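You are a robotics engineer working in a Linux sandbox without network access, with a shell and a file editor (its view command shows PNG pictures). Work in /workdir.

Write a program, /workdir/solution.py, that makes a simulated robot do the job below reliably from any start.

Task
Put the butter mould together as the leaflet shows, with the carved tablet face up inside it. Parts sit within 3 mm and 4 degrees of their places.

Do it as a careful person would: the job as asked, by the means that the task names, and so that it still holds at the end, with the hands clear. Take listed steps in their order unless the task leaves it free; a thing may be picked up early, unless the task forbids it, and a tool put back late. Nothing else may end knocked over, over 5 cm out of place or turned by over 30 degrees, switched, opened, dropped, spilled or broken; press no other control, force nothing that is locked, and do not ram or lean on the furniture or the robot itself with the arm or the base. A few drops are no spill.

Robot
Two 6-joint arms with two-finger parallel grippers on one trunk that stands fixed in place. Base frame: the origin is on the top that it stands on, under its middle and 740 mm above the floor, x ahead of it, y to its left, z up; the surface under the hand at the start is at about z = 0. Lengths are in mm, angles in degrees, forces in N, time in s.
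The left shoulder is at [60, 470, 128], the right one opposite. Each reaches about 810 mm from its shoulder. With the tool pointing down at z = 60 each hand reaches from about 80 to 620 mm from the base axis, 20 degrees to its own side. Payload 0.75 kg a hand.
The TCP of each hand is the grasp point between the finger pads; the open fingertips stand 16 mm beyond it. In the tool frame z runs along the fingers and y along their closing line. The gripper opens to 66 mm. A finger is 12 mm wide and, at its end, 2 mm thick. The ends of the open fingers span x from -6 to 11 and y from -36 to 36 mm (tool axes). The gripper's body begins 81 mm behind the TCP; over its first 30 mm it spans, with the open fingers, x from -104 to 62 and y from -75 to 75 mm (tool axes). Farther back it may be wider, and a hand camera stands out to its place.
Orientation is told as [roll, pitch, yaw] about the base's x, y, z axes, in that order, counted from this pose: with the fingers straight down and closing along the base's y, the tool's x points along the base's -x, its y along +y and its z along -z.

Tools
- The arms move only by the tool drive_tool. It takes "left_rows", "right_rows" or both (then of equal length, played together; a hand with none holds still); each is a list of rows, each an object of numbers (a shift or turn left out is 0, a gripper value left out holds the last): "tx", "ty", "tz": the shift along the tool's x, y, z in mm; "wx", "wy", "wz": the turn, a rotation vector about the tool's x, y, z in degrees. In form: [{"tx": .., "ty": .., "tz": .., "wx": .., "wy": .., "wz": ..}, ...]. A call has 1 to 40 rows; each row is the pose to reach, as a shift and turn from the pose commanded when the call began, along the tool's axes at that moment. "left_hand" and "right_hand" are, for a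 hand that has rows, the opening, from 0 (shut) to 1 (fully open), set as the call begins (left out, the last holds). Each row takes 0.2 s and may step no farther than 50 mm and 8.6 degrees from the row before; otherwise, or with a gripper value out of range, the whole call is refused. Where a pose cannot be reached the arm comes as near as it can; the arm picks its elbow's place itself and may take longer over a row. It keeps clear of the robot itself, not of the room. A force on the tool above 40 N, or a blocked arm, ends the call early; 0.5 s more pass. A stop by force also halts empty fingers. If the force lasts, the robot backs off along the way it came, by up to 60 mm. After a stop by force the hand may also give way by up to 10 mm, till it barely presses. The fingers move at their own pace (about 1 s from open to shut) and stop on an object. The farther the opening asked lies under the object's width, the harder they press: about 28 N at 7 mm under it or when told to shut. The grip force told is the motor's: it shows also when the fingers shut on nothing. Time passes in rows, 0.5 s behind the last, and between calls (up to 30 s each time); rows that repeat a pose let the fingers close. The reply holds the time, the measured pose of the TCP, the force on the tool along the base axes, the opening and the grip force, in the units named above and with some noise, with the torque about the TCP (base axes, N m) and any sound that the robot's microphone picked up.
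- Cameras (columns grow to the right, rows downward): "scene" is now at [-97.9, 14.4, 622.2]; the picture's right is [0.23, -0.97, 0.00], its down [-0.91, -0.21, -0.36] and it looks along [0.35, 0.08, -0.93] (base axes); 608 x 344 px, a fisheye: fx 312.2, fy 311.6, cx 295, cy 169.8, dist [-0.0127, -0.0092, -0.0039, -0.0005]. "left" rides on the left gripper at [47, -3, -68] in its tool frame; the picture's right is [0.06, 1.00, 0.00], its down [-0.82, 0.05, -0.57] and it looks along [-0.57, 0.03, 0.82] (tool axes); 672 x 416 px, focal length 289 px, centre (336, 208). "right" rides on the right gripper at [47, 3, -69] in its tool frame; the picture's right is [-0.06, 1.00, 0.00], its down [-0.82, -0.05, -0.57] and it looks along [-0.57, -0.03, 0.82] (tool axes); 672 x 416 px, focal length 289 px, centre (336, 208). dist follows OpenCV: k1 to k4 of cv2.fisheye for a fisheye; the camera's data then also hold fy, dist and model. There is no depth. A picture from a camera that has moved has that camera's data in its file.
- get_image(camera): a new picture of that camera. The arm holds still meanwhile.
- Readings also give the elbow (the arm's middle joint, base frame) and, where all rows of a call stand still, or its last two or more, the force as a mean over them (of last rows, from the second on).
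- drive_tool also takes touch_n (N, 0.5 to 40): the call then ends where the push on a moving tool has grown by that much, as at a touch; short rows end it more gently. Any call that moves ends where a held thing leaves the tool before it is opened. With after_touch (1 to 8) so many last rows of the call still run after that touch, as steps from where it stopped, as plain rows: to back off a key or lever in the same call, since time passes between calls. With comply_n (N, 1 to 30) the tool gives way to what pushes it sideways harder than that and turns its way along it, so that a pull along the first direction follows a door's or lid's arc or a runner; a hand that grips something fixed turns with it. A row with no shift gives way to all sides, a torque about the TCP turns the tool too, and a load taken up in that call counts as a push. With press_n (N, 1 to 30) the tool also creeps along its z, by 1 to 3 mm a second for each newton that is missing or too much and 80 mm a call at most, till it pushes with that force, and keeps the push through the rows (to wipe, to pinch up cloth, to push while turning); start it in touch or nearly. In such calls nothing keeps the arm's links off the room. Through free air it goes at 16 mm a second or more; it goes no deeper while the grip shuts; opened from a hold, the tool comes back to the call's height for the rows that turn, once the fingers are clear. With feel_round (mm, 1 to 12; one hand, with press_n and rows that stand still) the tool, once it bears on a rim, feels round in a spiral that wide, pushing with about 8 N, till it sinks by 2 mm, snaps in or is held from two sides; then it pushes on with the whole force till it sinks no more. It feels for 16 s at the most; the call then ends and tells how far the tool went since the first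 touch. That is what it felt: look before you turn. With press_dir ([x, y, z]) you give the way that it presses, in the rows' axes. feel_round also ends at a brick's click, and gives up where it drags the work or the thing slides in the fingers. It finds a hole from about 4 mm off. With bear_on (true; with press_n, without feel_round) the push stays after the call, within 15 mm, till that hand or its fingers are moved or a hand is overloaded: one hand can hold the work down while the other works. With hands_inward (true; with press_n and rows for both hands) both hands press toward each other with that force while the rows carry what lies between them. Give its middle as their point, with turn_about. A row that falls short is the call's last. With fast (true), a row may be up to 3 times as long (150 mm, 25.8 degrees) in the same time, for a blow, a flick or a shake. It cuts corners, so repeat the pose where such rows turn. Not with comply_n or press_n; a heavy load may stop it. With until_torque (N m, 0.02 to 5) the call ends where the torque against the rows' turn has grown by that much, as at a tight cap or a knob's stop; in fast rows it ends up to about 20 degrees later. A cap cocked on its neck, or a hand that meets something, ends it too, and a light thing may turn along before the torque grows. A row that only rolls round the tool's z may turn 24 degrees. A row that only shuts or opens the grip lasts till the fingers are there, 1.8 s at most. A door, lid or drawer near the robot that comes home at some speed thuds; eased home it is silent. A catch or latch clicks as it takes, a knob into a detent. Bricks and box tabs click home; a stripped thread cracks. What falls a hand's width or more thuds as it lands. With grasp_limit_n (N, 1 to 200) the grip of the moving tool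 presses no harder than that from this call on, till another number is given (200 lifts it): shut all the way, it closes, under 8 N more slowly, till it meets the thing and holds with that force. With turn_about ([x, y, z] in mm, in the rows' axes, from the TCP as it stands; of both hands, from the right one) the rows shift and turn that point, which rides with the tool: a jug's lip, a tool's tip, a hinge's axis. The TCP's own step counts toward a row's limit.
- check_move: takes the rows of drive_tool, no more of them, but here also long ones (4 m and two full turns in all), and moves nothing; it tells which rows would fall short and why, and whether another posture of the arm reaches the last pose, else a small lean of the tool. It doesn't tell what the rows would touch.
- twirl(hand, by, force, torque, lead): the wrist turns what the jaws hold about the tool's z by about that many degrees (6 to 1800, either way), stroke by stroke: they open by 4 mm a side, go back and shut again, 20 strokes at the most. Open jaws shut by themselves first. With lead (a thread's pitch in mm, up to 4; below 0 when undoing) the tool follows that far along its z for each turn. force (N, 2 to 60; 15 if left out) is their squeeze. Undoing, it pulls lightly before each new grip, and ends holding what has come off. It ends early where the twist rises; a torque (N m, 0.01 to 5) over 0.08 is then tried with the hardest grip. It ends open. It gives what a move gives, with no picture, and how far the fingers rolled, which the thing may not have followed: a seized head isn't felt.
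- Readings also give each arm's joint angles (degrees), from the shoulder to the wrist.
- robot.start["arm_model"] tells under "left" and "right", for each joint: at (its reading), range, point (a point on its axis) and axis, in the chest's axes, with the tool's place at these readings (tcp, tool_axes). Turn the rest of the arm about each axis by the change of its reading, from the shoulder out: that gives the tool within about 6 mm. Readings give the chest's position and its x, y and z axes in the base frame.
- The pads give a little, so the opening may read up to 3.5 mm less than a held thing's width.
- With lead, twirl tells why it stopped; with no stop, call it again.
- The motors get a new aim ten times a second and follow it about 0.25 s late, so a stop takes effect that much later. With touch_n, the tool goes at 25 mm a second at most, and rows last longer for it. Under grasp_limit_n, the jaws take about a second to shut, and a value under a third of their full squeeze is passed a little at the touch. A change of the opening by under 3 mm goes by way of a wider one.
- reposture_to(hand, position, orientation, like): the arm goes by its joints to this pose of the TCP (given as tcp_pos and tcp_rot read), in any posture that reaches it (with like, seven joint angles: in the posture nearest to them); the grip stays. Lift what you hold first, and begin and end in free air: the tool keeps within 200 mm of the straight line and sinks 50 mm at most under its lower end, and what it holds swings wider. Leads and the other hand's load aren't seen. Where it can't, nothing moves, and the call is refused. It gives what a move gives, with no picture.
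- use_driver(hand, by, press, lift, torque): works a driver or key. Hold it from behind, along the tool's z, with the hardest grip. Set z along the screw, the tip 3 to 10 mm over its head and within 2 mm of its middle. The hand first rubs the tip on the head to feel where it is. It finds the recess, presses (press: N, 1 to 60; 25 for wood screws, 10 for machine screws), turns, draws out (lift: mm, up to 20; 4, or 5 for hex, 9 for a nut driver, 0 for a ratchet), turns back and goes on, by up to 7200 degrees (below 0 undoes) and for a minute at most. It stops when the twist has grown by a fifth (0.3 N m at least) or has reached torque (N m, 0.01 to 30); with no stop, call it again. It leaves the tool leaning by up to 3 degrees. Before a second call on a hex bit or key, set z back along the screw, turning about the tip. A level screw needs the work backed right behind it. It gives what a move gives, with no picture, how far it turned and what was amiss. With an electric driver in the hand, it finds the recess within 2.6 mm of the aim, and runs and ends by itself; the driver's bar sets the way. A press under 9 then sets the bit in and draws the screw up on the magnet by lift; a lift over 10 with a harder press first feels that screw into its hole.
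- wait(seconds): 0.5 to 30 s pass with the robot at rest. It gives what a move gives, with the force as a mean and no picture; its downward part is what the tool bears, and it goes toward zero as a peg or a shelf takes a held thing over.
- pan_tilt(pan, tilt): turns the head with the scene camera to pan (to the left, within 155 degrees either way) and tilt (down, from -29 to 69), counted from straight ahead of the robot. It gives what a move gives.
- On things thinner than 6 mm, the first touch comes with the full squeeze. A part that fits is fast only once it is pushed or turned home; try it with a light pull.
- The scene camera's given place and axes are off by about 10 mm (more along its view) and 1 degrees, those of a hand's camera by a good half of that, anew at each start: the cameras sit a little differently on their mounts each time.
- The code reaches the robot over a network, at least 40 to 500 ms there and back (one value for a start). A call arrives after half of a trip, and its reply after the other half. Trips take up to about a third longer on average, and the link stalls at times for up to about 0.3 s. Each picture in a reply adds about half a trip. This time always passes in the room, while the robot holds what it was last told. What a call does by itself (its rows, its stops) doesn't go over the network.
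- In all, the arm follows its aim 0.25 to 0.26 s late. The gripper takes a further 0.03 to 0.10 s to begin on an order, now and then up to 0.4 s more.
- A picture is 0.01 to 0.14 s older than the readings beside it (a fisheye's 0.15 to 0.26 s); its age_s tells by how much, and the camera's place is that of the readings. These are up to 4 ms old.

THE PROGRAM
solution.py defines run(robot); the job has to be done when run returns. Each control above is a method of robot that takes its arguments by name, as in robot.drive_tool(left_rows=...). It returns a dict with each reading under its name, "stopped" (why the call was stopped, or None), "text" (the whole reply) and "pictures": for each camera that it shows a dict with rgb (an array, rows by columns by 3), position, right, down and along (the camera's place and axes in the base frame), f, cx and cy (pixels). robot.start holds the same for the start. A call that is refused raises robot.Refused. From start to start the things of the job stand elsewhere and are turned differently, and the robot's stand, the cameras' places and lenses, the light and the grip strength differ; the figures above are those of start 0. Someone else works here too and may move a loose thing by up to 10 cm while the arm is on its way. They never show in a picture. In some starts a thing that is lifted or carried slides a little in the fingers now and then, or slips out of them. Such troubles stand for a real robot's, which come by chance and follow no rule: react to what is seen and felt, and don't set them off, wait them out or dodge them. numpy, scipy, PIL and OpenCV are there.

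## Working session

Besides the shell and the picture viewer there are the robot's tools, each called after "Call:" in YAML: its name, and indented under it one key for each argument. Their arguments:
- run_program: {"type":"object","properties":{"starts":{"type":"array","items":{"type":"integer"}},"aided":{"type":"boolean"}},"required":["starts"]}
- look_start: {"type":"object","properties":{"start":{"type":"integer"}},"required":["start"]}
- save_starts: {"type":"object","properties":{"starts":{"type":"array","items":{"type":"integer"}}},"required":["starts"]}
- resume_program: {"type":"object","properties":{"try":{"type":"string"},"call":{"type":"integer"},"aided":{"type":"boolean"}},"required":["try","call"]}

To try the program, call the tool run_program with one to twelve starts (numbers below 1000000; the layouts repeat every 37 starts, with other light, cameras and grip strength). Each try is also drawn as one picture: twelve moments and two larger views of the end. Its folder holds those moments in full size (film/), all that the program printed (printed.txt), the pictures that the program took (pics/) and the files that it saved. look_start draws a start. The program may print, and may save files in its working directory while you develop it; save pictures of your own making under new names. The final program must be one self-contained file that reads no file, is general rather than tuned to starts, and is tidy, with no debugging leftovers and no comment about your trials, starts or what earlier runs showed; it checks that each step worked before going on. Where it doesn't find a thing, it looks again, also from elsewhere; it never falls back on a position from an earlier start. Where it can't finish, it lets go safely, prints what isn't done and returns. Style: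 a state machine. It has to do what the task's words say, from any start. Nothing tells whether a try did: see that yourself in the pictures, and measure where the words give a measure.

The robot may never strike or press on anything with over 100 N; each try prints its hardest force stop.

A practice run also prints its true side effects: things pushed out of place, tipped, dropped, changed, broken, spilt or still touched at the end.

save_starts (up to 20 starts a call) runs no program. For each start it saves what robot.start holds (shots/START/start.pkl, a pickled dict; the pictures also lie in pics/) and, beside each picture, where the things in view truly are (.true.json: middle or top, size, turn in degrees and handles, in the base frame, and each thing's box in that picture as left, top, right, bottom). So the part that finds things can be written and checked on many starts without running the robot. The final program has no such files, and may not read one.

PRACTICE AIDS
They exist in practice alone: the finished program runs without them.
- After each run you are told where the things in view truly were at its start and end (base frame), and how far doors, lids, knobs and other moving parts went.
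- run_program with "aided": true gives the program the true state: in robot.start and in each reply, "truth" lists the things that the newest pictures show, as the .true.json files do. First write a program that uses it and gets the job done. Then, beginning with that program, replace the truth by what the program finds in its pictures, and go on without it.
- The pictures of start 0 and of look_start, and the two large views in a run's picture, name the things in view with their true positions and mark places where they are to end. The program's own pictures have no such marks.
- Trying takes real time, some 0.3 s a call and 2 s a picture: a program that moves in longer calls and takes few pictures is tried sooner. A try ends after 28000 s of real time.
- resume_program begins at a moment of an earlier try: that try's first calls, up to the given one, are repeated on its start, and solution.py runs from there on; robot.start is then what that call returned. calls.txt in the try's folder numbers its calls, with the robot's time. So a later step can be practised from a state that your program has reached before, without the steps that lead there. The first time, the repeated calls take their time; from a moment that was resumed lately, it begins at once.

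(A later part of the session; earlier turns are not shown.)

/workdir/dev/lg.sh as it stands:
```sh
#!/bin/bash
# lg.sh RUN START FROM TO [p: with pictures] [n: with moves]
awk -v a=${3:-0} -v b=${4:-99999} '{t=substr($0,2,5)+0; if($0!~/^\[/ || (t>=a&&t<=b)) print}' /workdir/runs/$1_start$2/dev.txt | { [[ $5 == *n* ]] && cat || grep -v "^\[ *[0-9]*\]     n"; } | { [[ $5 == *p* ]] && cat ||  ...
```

```bash
cd /workdir; W=210 dev/lg.sh 022 33 522 560 p | grep -v "^.*\(ENTER\|SEAT \|RELEASE call\)"; echo; W=210 dev/lg.sh 022 35 440 474 p| grep -v "^.*\(ENTER\|SEAT \|RELEASE call\)"; echo;  W=210 dev/lg.sh 022 35 590 626 p| grep -v "^.*\(ENTER\|SEAT \|RELEASE call\)"
```

```text
[ 523] pic 74 call 252 (0.5s) *clam:146/0.95 *base:123/0.94 tabl:58/0.87 side:216/1.00 side:67/0.86 end:62/0.85 end:72/0.97 [ 0. -0. -0. -0. -0. 0.] [ 0.1 0.2 -0.3 0.1 -0.1 -0.1]
[ 523] AIMED clamp (1, -1) [ 6.6 0.8 39.3] tilt 11 err [ 0.2 -0.1 -0.5]
[ 538] pic 75 call 256 (1.4s) *clam:152/0.97 *base:252/0.90 tabl:44/0.87 side:227/0.99 side:28/0.94 end:41/0.82 end:16/1.00 [ 3.4 0.2 -2. 0.2 -4.7 -0. ] [-0.2 -0.2 -0. 0.1 0.1 -0. ]
[ 538] touch [ 2.1 -0.1 -3. 0.5 -4.4 -0. ] [-5.6 -5.5 -0.6 -0.4] true [-0.9 -0.2 0.3] tilt 0 err [ 1.9 -0.1 -3.3]
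[ 544] pic 76 call 259 (0.9s) *clam:157/0.98 *base:142/0.93 tabl:39/0.82 side:215/0.96 side:19/0.80 end:42/0.78 end:13/1.00 [ 2.6 0. 2. -0. -5.3 -0.1] [0. 0.2 0.2 0. 0. 0. ]
[ 544] touch [ 0.7 0.2 -2.2 0.2 -4.6 -0.4] [-4.9 -4.9 0.3 0.4] true [-0.9 -0.2 0.3] tilt 0 err [ 0.4 0.3 -2.6]
[ 544] RESULT clamp RELEASE looks 2 true [-0.9 -0.2 0.3] tilt 0 err [ 0.4 0.3 -2.6] [ 0.7 0.2 -2.2 0.2 -4.6 -0.4] hand [ 1.8 -0.1 2.6 -0.2 -11. 0.2]
[ 550] CHECK call 262 right clamp w 35.8
[ 551] pic 77 call 264 (2.1s) *base:237/0.98 ramm:93/0.95 tabl:67/0.70 clam:135/0.82 *clam:142/0.92 side:165/0.91 side:136/0.80 end:79/0.99 end:62/0.95 [ 1.5 7.9 -2. 9. -0.1 -0.6] [ 6.7 -0.9 -0.4 -0.2 -0.1 -0.6
[ 555] pic 78 call 266 (2.7s) *base:221/0.79 ramm:78/0.92 tabl:30/0.69 clam:144/0.81 *clam:151/0.68 side:251/0.92 side:89/0.77 end:82/0.99 end:55/0.77 [-3. -0.3 2.3 -0. 2.9 0.3] [-6.1 1.2 0. 0.2 -0.2 0.7]
[ 559] pic 79 call 268 (2.4s) *base:271/0.84 ramm:74/0.91 tabl:42/0.79 clam:103/0.83 *clam:104/0.82 side:228/0.87 side:103/0.77 end:58/0.97 end:22/0.79 [ 1.6 -0.6 0.2 -1.2 -0. -0. ] [-1. -1.8 0.3 -0.2 0. -0.1]
[ 559] SEATED clamp [-0.5 7.4 -1.2 7.6 0.6 0.1] true [-0.9 -0.2 0.3] tilt 0 err [ 0.7 4.6 -1.7] others [1.3 3.4 1.2 2. 1.1 2.1]
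[ 559] RECOVER call 268 right clamp w 66.0 Trouble('the clamp does not sit right')
[ 559] RETREAT call 268 right clamp w 66.0

[ 450] pic 57 call 200 (1.2s) *end:81/0.89 *base:33/0.97 tabl:44/0.84 clam:19/0.62 side:332/0.88 side:17/0.78 end:55/1.00 [ 0.3 0.1 0.1 0.1 -0.3 0.1] [ 0.2 -0.4 0.2 -0. -0.1 0.2]
[ 450] touch [ 3.4 -0.1 24.5 0.2 -0.2 -0.5] [24.4 24.4 24.6 24.6] true [ 3. 0. 25.] tilt 0 err [ 0.1 -0.8 -0.5]
[ 460] pic 58 call 205 (1.1s) *end:76/0.90 *base:29/0.97 tabl:43/0.98 side:272/0.90 side:51/0.89 [-0.4 -0. 0.1 -0. 0.5 -0.1] [-0.1 -0.5 0.3 0.1 0. 0.1]
[ 460] touch [ 1.5 0.2 -0.7 -0.2 1.1 -0.5] [-0.1 -0.1 -1.3 -1.3] true [ 1.9 -0. 0. ] tilt 1 err [-0.3 -0.2 -0.7]
[ 460] RESULT end RELEASE looks 2 true [ 1.9 -0. 0. ] tilt 1 err [-0.3 -0.2 -0.7] [ 1.5 0.2 -0.7 -0.2 1.1 -0.5] hand [-0.5 0.1 1.4 0.3 0.1 -0.1]
[ 466] CHECK call 208 left end w 35.4
[ 468] pic 59 call 210 (0.6s) *base:257/0.96 tabl:29/0.89 clam:97/0.87 clam:51/0.87 side:261/0.93 side:137/0.97 end:26/0.80 *end:59/0.86 [ 0.2 0.2 -0.8 0.4 -0.6 0.1] [-0.1 0.2 -0.1 0.2 -0.1 0.1]
[ 470] pic 60 call 212 (0.3s) *base:309/0.77 tabl:44/0.71 clam:106/0.84 clam:49/0.85 side:329/0.93 side:147/0.98 end:51/0.97 *end:78/0.90 [-0.2 -0.5 -0.4 -0.4 0.1 -0.3] [ 0.2 -0.1 -0. -0. -0.1 -0. ]
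[ 473] pic 61 call 214 (0.2s) *base:243/0.92 tabl:28/0.96 clam:101/0.90 clam:56/0.91 side:197/0.98 side:148/0.96 *end:57/0.89 [ 0. 0.3 0.4 0.1 -0. 0.1] [-0.4 -0. -0. -0. 0.1 0.1]
[ 473] SEATED end [ 0.6 -0.4 -1. 0. 0.2 -0.3] true [ 0.9 -0. 0. ] tilt 0 err [-0.3 -0.4 -1. ] others [ 0.7 11.4 8.9 1.7]
[ 473] RECOVER call 214 left end w 66.0 Trouble('the side does not sit right')
[ 473] RETREAT call 214 left end w 66.0

[ 590] pic 79 call 268 (0.5s) *clam:148/0.98 *base:125/0.94 tabl:53/0.95 side:24/0.96 side:196/0.90 end:64/0.93 end:49/0.98 [ 0. -0. -0.1 -0. -0.1 0. ] [-0.1 -0.2 -0.2 -0.1 0.1 0. ]
[ 590] AIMED clamp (-1, -1) [-5.7 2.1 41.3] tilt 10 err [-0.6 0.4 -1.1]
[ 606] pic 80 call 272 (0.9s) *clam:150/0.94 *base:145/0.95 tabl:46/0.73 side:23/0.88 side:238/0.96 end:61/0.84 end:41/0.93 [ 0.3 -0. 0.1 0. -0.4 0. ] [-0.2 0. 0.2 -0. -0.1 0.1]
[ 606] touch [ 1.4 -2.5 11.1 -0.1 -1.3 -0.2] [10.4 10.4 11.9 11.9] true [ 0.3 -2. 12.3] tilt 0 err [ 0.1 -0.6 -1.2]
[ 614] pic 81 call 275 (1.0s) *clam:157/0.98 *base:149/0.95 tabl:45/0.82 side:233/0.85 end:19/1.00 end:52/0.96 [ 3.6 0.1 -3.7 0.2 -7.7 0.3] [-0.1 -0.3 -0.2 0.1 0. -0. ]
[ 614] touch [ 5.5 -0.2 -4.2 0.2 -7.7 0.1] [-8.8 -8.8 0.1 0.1] true [ 1.3 -0. 1.3] tilt 1 err [ 0.5 -0.5 -5.7]
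[ 624] pic 82 call 278 (1.1s) *clam:162/0.78 *base:166/0.95 tabl:129/0.99 side:21/0.87 side:234/0.94 end:15/1.00 end:45/0.93 [ 1.7 0.1 -0.1 0.1 -3. -0.3] [ 0.2 0. -0.5 0. -0. 0. ]
[ 624] touch [ 0.1 -0. -6.5 -0. -2.7 -0.5] [-8.1 -8.1 -5. -5. ] true [ 1.3 -0. 0.3] tilt 0 err [-2.6 -0.4 -6.8]
[ 624] RESULT clamp RELEASE looks 3 true [ 1.3 -0. 0.3] tilt 0 err [-2.6 -0.4 -6.8] [ 0.1 -0. -6.5 -0. -2.7 -0.5] hand [ 3.4 -0. 6.9 -0.3 -12.1 0.2]
```

```bash
cd /workdir; ls; ls dev dev/src; wc -l dev/src/*.py; cat dev/build.sh
```

```text
__pycache__
dev
pics
runs
shots
solution.py
start0
dev:
__pycache__
ba.py
ba005left.pkl
ba005right.pkl
build.sh
clean.py
ctltest.py
dbg.py
dry.py
ed.py
env.py
fing.pkl
fing.py
geo.py
hook.py
kin.py
lg.sh
lib0.py
mont.py
ov.py
reach.py
res005.pkl
src
src_013
src_017
src_018
src_019
src_020
sum.py
t.py
t2.py
t_survey.py
x1.py
x2.py
x3.py
x4.py
xr.py

dev/src:
1_geometry.py
2_belief.py
3_survey.py
4_arm.py
5_plan.py
6_job.py
  234 dev/src/1_geometry.py
  393 dev/src/2_belief.py
  185 dev/src/3_survey.py
  342 dev/src/4_arm.py
  184 dev/src/5_plan.py
  446 dev/src/6_job.py
 1784 total
#!/bin/bash
cd /workdir; cat dev/src/[1-9]_*.py > dev/clean.py
if [ "$1" = clean ]; then cp dev/clean.py solution.py; else cat dev/clean.py dev/hook.py $1 > solution.py; fi
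python3 -m py_compile solution.py && wc -l solution.py
```

```bash
cd /workdir; cat dev/src/6_job.py
```

```text
# ---------------------------------------------------------------- the job

class State(Enum):
    PREPARE = auto()
    SURVEY = auto()
    CHOOSE = auto()
    INSPECT = auto()
    GRASP = auto()
    CARRY = auto()
    SET_DOWN = auto()
    AIM = auto()
    ENTER = auto()
    SEAT = auto()
    LIFT_OUT = auto()
    RELEASE = auto()
    CHECK = auto()
    RETREAT = auto()
    GIVE_UP = auto()
    FINISH = auto()
    DONE = auto()


PATIENCE = 16
BASE_MOVES = 3
ENTRY_TRIES = 4
AWKWARD = 6
# Places to look at a part from: the turn round it, and the shift and height from its grasp.
VIEWS = ((0, 45, 110), (0, 20, 85), (0, 70, 95), (180, 45, 100), (0, -10, 120), (180, 10, 120), (90, 45, 110), (-90, 45, 110))


class Job:
    """The state machine. Each state is a method that returns the next state."""

    def __init__(self, robot):
        self.robot, self.belief = robot, Belief()
        self.scene = Scene(robot, self.belief)
        self.arms = [Arm(robot, self.belief, self.scene, side) for side in ('left', 'right')]
        self.placed = {}
        self.plan, self.corner, self.entries = None, None, 0
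        self.handed_over, self.pushed = set(), Counter()
        self.tries, self.reason = Counter(), 'too many tries'

    def run(self, state=State.PREPARE):
        while state is not State.DONE:
            try:
                state = getattr(self, state.name.lower())()
            except (Trouble, self.robot.Refused) as trouble:
                state = self.recover(state, trouble)

    def patient(self):
        """Count a try at the present step, and tell whether another is worth making."""
        self.tries[len(self.placed)] += 1
        return self.tries[len(self.placed)] < PATIENCE

    def left_to_do(self):
        """The kinds of part that aren't in place yet, in the leaflet's order."""
        return list((Counter(ORDER) - Counter(part.kind for part in self.placed)).elements())

    def recover(self, state, trouble):
        """Note what a trouble tells about the things, and choose how to go on."""
        if state is State.GIVE_UP:
            return State.FINISH
        self.reason = str(trouble)
        if isinstance(trouble, Slipped):
            arm = self.plan.arm
            self.scene.lose(arm.held)
            arm.held = None
        if not self.patient():
            return State.GIVE_UP
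        if not all(arm.calibrated for arm in self.arms):
            return State.PREPARE
        if state in (State.ENTER, State.SEAT) and self.plan.arm.held is not None and self.deep():
            return State.RELEASE
        return State.SURVEY if self.plan is None or state in (State.CHOOSE, State.RETREAT) else State.RETREAT

    def retreat(self):
        """Take the working hand up and out of whatever it is in."""
        arm = self.plan.arm
        if arm.held is None:
            arm.set_fingers(max(arm.opening, GRIPS[self.plan.part.kind].opening))
        arm.rise(45)
        self.straighten()
        return State.SURVEY

    def give_up(self):
        """Set down what a hand still holds, on a free place if there is one."""
        for arm in self.arms:
            if arm.held is not None:
                with suppress(Trouble, self.robot.Refused):
                    self.plan = self.plan_table([arm], [arm.held])
                    arm.travel(self.tool_for(ABOVE))
                for _ in range(4):
                    arm.press([arm.pose()] * 25, 3)
                arm.held = None
                arm.set_fingers(GRIPS[self.plan.part.kind].opening)
                arm.rise(60)
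        return State.FINISH

    def finish(self):
        for arm in self.arms:
            with suppress(Trouble, self.robot.Refused):
                arm.park()
        if self.left_to_do():
            print('Not in place: %s (%s).' % (', '.join(self.left_to_do()), self.reason))
        else:
            print('The butter mould is together.')
        return State.DONE

    # ---- finding things and planning

    def prepare(self):
        """Take both hands out of the head camera's way, and learn how their cameras sit."""
        self.scene.survey()
        for arm, swing in itertools.product(self.arms, (25, -10, 60)):
            if not arm.calibrated:
                arm.travel(arm.rest_pose(swing), margin=60)
                arm.calibrate()
        if not all(arm.calibrated for arm in self.arms):
            raise Trouble('the fingers were not seen')
        return State.SURVEY

    def survey(self):
        """Find all things with the head camera; what doesn't show may be hidden by an arm."""
        for swing in (25, 100, -10):
            for arm in self.arms:
                arm.park(swing)
            self.scene.survey()
            if not self.scene.lost:
                return State.CHOOSE
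        raise Trouble('not found: ' + ', '.join(getattr(thing, 'kind', 'leaflet') for thing in self.scene.lost))

    def choose(self):
        """Plan the next step of the leaflet."""
        if not self.left_to_do():
            return State.FINISH
        if not self.patient():
            return State.GIVE_UP
        base, kind = self.scene.base, self.left_to_do()[0]
        for arm in self.arms:
            if arm.held is not None:
                arm.held.jog()
                arm.look(arm.held)
                self.plan = arm.held.kind == kind and best_plan(self.scene, [arm], [arm.held], base, self.free_seats(kind)) \
                    or self.plan_table([arm], [arm.held])
                return State.CARRY
        parts = [part for part in self.scene.all(kind) if part not in self.placed]
        parts = [part for part in parts if part.parent is base] or parts
        self.plan = self.plan_base() or self.plan_part(parts)
        return State.INSPECT

    def plan_base(self):
        """How to bring the empty base to where the arms can work on it; None if it stays."""
        base = self.scene.base
        if self.tries['base'] < BASE_MOVES and not any(thing.parent is base for thing in self.scene.things):
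            for site in base_sites(self.scene, self.arms)[:150]:
                if distance(site, base.pose()) < 1:
                    break
                plan = best_plan(self.scene, self.arms, [base], None, either_way('base', site))
                if plan is not None:
                    return plan
        return None

    def plan_part(self, parts):
        """How to fit one of the parts, or first to set it down where that is easier."""
        plan = best_plan(self.scene, self.arms, parts, self.scene.base, self.free_seats(parts[0].kind))
        if plan is None:
            return self.plan_table(self.arms, parts)
        if plan.cost > AWKWARD and plan.part not in self.handed_over and plan.part.parent is not self.scene.base:
            with suppress(Trouble):
                return self.plan_table(self.arms, [plan.part])
        return plan

    def plan_table(self, arms, parts):
        """How to set one of the parts down where both arms reach it."""
        plans = []
        for part in parts:
            for rank, place in enumerate(shared_places(self.scene, self.arms, part)[:100]):
                plan = best_plan(self.scene, arms, [part], None, [place])
                if plan is not None:
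                    plans.append(plan._replace(cost=plan.cost + rank / 10))
                if plans and min(plan.cost for plan in plans) < rank / 10 + 3:
                    break
        if not plans:
            raise Trouble('no arm can bring the %s on' % parts[0].kind)
        return min(plans, key=lambda plan: plan.cost)

    def free_seats(self, kind):
        taken = [seat for part, seat in self.placed.items() if part.kind == kind]
        return [turned for seat in SEATS[kind] for turned in either_way(kind, seat)
                if all(norm(seat[:3, 3] - other[:3, 3]) > 20 for other in taken)]

    def view(self, enough):
        """Look at the part from above, and from elsewhere until it is seen and that is enough."""
        _, arm, part, grasp, _, _ = self.plan
        looks = 0
        for turn, shift, height in VIEWS:
            pose = arm.within_reach(raised(part.pose() @ motion(rz=turn) @ grasp @ motion(x=shift), height))
            if looks < 3 and arm.reaches(pose) and arm.clearance([pose], self.scene.obstacles(), FULL_OPENING)[0] > 10:
                looks += 1
                arm.travel(pose, margin=35, opening=FULL_OPENING)
                with suppress(Missing):
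                    arm.look(part, *[self.scene.base] * (part.parent is self.scene.base))
                    if enough() or looks == 3:
                        return
        raise Missing('the %s is not where it was seen' % part.kind)

    def inspect(self):
        """Look at the part closely, and choose the grasp anew with what that shows."""
        _, arm, part, _, parent, seat = self.plan
        self.view(lambda: part.kind != 'side' or part.grooves > .8)
        seats = either_way(part.kind, seat) if parent is None else self.free_seats(part.kind)
        if part.parent is parent is not None:
            seats = [min(seats, key=lambda place: distance(place, part.value))]
        plan = best_plan(self.scene, [arm], [part], parent, seats)
        if plan is None:
            raise Trouble('there is no way to grasp the %s' % part.kind)
        self.plan = plan
        return State.GRASP

    # ---- moving a part

    def grasp(self):
        _, arm, part, grasp, parent, _ = self.plan
        grip = GRIPS[part.kind]
        arm.travel(raised(part.pose() @ grasp, grip.depth + 30), opening=grip.opening)
        for _ in range(3):
            arm.settle(raised(part.pose() @ grasp, grip.depth + 10))
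            arm.look(part)
            miss = six(inv(raised(part.pose() @ grasp, grip.depth + 10)) @ arm.pose())
            if norm(miss[:2]) < 3 and norm(miss[3:]) < 1.5:
                break
        arm.settle(part.pose() @ grasp)
        if (arm.pose() - part.pose() @ grasp)[2, 3] > 3:
            raise Trouble('the fingers did not get round the %s' % part.kind)
        stuck = part.parent is parent is not None and self.deep() and self.pushed[part] < 2
        arm.take(part, grasp, grip.width)
        self.entries = 0
        if stuck:
            self.pushed[part] += 1
            return State.SEAT
        arm.rise(8 if part.kind == 'base' else 25)
        return State.CARRY

    def target(self, level=0):
        """Where the part has to go, in the light of how the sides stand at a level over their feet."""
        _, _, part, _, parent, seat = self.plan
        if parent is None:
            return seat
        sides = [side for side in self.placed if side.kind == 'side']
        if part.kind == 'side' or len(sides) < 2:
            return parent.pose() @ seat
        right, left = sorted((apply(side.value, [seat[0, 3] * np.sign(side.value[0, 0]), 0, level]) for side in sides),
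                             key=lambda mark: mark[1])
        return parent.pose() @ planar(*(left + right)[:2] / 2, heading(left - right) - 90) @ motion(x=-seat[0, 3]) @ seat

    def tool_for(self, height):
        return raised(self.target(), height) @ inv(self.plan.part.value)

    def tool_leaning(self, corner, place):
        return self.target(SIDE_HEIGHT) @ leaning(self.plan.part.kind, corner, *place) @ inv(self.plan.part.value)

    def miss(self):
        """How the part stands from its target, in the target's axes."""
        return six(inv(self.target()) @ self.plan.part.pose())

    def heights(self):
        return corner_heights(self.plan.part.kind, motion(*self.miss()))

    def deep(self):
        """Whether the part is so far inside its seat that it may be let go, and shouldn't be pulled out."""
        return self.heights().max() < .6 * ENTRIES[self.plan.part.kind].rim and norm(self.miss()[:2]) < 8

    def carry(self):
        _, arm, part, _, parent, seat = self.plan
        part.swivel(2, .5)
        if parent is None:
            arm.travel(self.tool_for(8 if part.kind == 'base' else ABOVE), margin=14 if part.kind == 'base' else CLEARANCE)
            arm.look(part)
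            return State.SET_DOWN
        entry = ENTRIES[part.kind]
        for view in self.views_past(arm, parent) if part.kind == 'rammer' else [self.tool_for(entry.top + 32)]:
            arm.travel(arm.within_reach(view))
            arm.look(part, parent)

        def awkwardness(corner):
            unseen = apply(part.value, np.multiply(entry.corner, [*corner, 1]))[0] < 0
            return unseen + strain(arm.stretch(self.tool_leaning(corner, entry.approach[0])))

        corners = sorted(leading_corners(seat), key=awkwardness)
        corners = [corner for corner in corners if awkwardness(corner) < awkwardness(corners[0]) + 10]
        self.corner = corners[self.entries % len(corners)]
        return State.AIM

    def views_past(self, arm, base):
        """Poses to the left and right of the mould from which it shows best past the held part."""
        views = []
        for sign in BOTH:
            poses = [raised(self.tool_for(0) @ motion(x, sign * y), 60) for x in (-15, 15, 45) for y in (70, 100, 130)]
            poses = [pose for pose in poses if arm.reaches(pose) and arm.clearance([pose], self.scene.obstacles(arm.held), arm.opening)[0] > 15]
            views += sorted(poses, key=lambda pose: arm.would_see(pose, base))[-1:]
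        return sorted(views, key=lambda pose: distance(arm.pose(), pose))

    def set_down(self):
        self.push_home(4)
        if self.miss()[2] > 6:
            raise Trouble('the %s does not come down on the table' % self.plan.part.kind)
        return State.RELEASE

    def aim(self):
        """Hold the part leaning over its seat, corrected by pictures."""
        _, arm, part, _, parent, _ = self.plan
        corner, place = self.corner, ENTRIES[part.kind].approach[0]
        if norm(self.miss()[:2]) > 10:
            above = arm.within_reach(raised(self.tool_leaning(corner, place), 15))
            if norm(self.miss()[:2]) > 50:
                arm.travel(above, margin=12)
            else:
                arm.slide(above, 10)
        for last in (False, False, False, True):
            arm.settle(self.tool_leaning(corner, place), 2.)
            part.swivel(.3, .1)
            arm.look(part, parent)
            miss = six(inv(self.tool_leaning(corner, place) @ part.value) @ part.pose())
            if last or norm(miss[:2]) < 1.2 and norm(miss[3:]) < 1 and miss[2] > -3:
                break
            arm.rise(6)
        return State.ENTER

    def enter(self):
        """Bring the leading corner into the opening, slide it to the walls and level the part."""
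        _, arm, part, _, _, _ = self.plan
        entry, corner = ENTRIES[part.kind], self.corner
        self.entries += 1
        way = [arm.chart(self.tool_leaning(corner, place)) for place in entry.approach[1:] + entry.sweep]
        down = len(entry.approach) - 1
        arm.follow(arm.line([arm.chart(arm.pose())] + way[:down], 1.5, 1))
        if entry.sweep:
            sweep = arm.line(way[down - 1:], .7, 1.2)
            arm.press(sweep[:1] * 6 + sweep + sweep[-1:] * 4, 2.2)
        self.look_in_touch()
        return State.SEAT

    def seat(self):
        """Push the part home. One that is still on the rim gets a light wiggle only."""
        kind = self.plan.part.kind
        entry = ENTRIES[kind]
        for again in range(3):
            if self.heights().max() < entry.rim - 2:
                self.push_home(3.5 + again, np.multiply(entry.wiggle, again > 0))
            elif again == 0 and any(entry.wiggle):
                self.push_home(2.2, entry.wiggle)
            else:
                break
            self.look_in_touch()
            if sits(kind, motion(*self.miss()), 1.4):
                return State.RELEASE
        return State.RELEASE if self.deep() else State.LIFT_OUT

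    def push_home(self, push, wiggle=(0, 0)):
        """Hold the part square over its place and push it down till it sinks no more."""
        _, arm, part, _, parent, seat = self.plan
        outward = 0 if parent is None else -inward(seat) * ENTRIES[part.kind].outward
        shifts = np.array([(-1, 0), (1, 0), (0, 0), (0, -1), (0, 1), (0, 0)]) * wiggle
        for _ in range(5):
            height = self.miss()[2]
            way = [arm.chart(self.target() @ motion(x, y + outward, height) @ inv(part.value)) for x, y in shifts]
            poses = arm.line([arm.chart(arm.pose())] + way, 1, 1)
            arm.press(poses + poses[-1:] * int(np.clip(height / 2.5, 4, 20)), push)
            shifts = shifts[-1:]
            if height - self.miss()[2] < 1.5 or self.miss()[2] < 0:
                break

    def lean_of(self, part):
        """How far a part that is in place can lean: only a side does, and little under a clamp."""
        if part.kind != 'side':
            return 0
        return 2.5 if any(other.kind == 'clamp' for other in self.placed) else 8

    def look_in_touch(self):
        """Look at a part that touches the mould, and so may have turned in the fingers and moved it."""
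        _, arm, part, _, parent, _ = self.plan
        part.swivel(3, .4)
        parent.loosen((1.5, 1.5, 0, 0, 0, .7))
        for other in self.placed:
            other.loosen((.3, .3, .1, .3 + self.lean_of(other) / 3.5, .1, .2))
        arm.look(part, parent)

    def straighten(self):
        """Parts that are in place rest on their seats once nothing touches them, but may stay leaning."""
        for part, seat in self.placed.items():
            limits = np.array([1, 1, 0, self.lean_of(part), 0, 1])
            rest = np.clip(six(inv(seat) @ part.value), -limits, limits)
            part.attach(part.parent, seat @ motion(*rest), (.5, .5, .2, .5 + limits[3] / 8, .1, .3))

    def lift_out(self):
        """Take the part off the rim for another try; after several, set it down to grasp it anew."""
        _, arm, part, _, parent, _ = self.plan
        arm.rise(max(8, ENTRIES[part.kind].top + 12 - self.heights().min()), 3.)
        parent.loosen((1.5, 1.5, 0, 0, 0, .7))
        self.straighten()
        if self.entries >= ENTRY_TRIES:
            self.plan = self.plan_table([arm], [part])
        return State.CARRY

    def release(self):
        _, arm, part, _, parent, seat = self.plan
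        pose = part.pose()
        arm.held = None
        if parent is None:
            part.attach(None, planar(*pose[:2, 3], heading(pose[:, 0])), (2, 2, .2, .1, .1, 1.5))
            self.tries['base'] += part.kind == 'base'
            self.handed_over.add(part)
        else:
            half = six(inv(parent.pose() @ seat) @ pose) / 2
            part.attach(parent, seat @ motion(*half), np.hypot(half, (1, 1, 1.5, 1.5, 1, .6)))
            parent.loosen((1, 1, 0, 0, 0, .5))
            self.straighten()
        arm.set_fingers(GRIPS[part.kind].opening)
        arm.rise(GRIPS[part.kind].depth + 25)
        return State.CHECK

    def check(self):
        """See that the part stays where it was put, and that those it doesn't lock still sit right."""
        _, _, part, _, parent, seat = self.plan
        if parent is None:
            self.view(lambda: True)
            return State.SURVEY
        seats = {**self.placed, part: seat}
        loose = [other for other in seats if other.kind == part.kind or (other.kind, part.kind) == ('side', 'end')]

        def amiss():
            return [other for other in loose if not sits(other.kind, inv(seats[other]) @ other.value)]

        self.view(lambda: not amiss())
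        wrong = amiss()
        self.placed = {other: place for other, place in seats.items() if other not in wrong}
        self.straighten()
        if wrong:
            raise Trouble('the %s does not sit right' % wrong[0].kind)
        return State.SURVEY


def run(robot):
    Job(robot).run()
```

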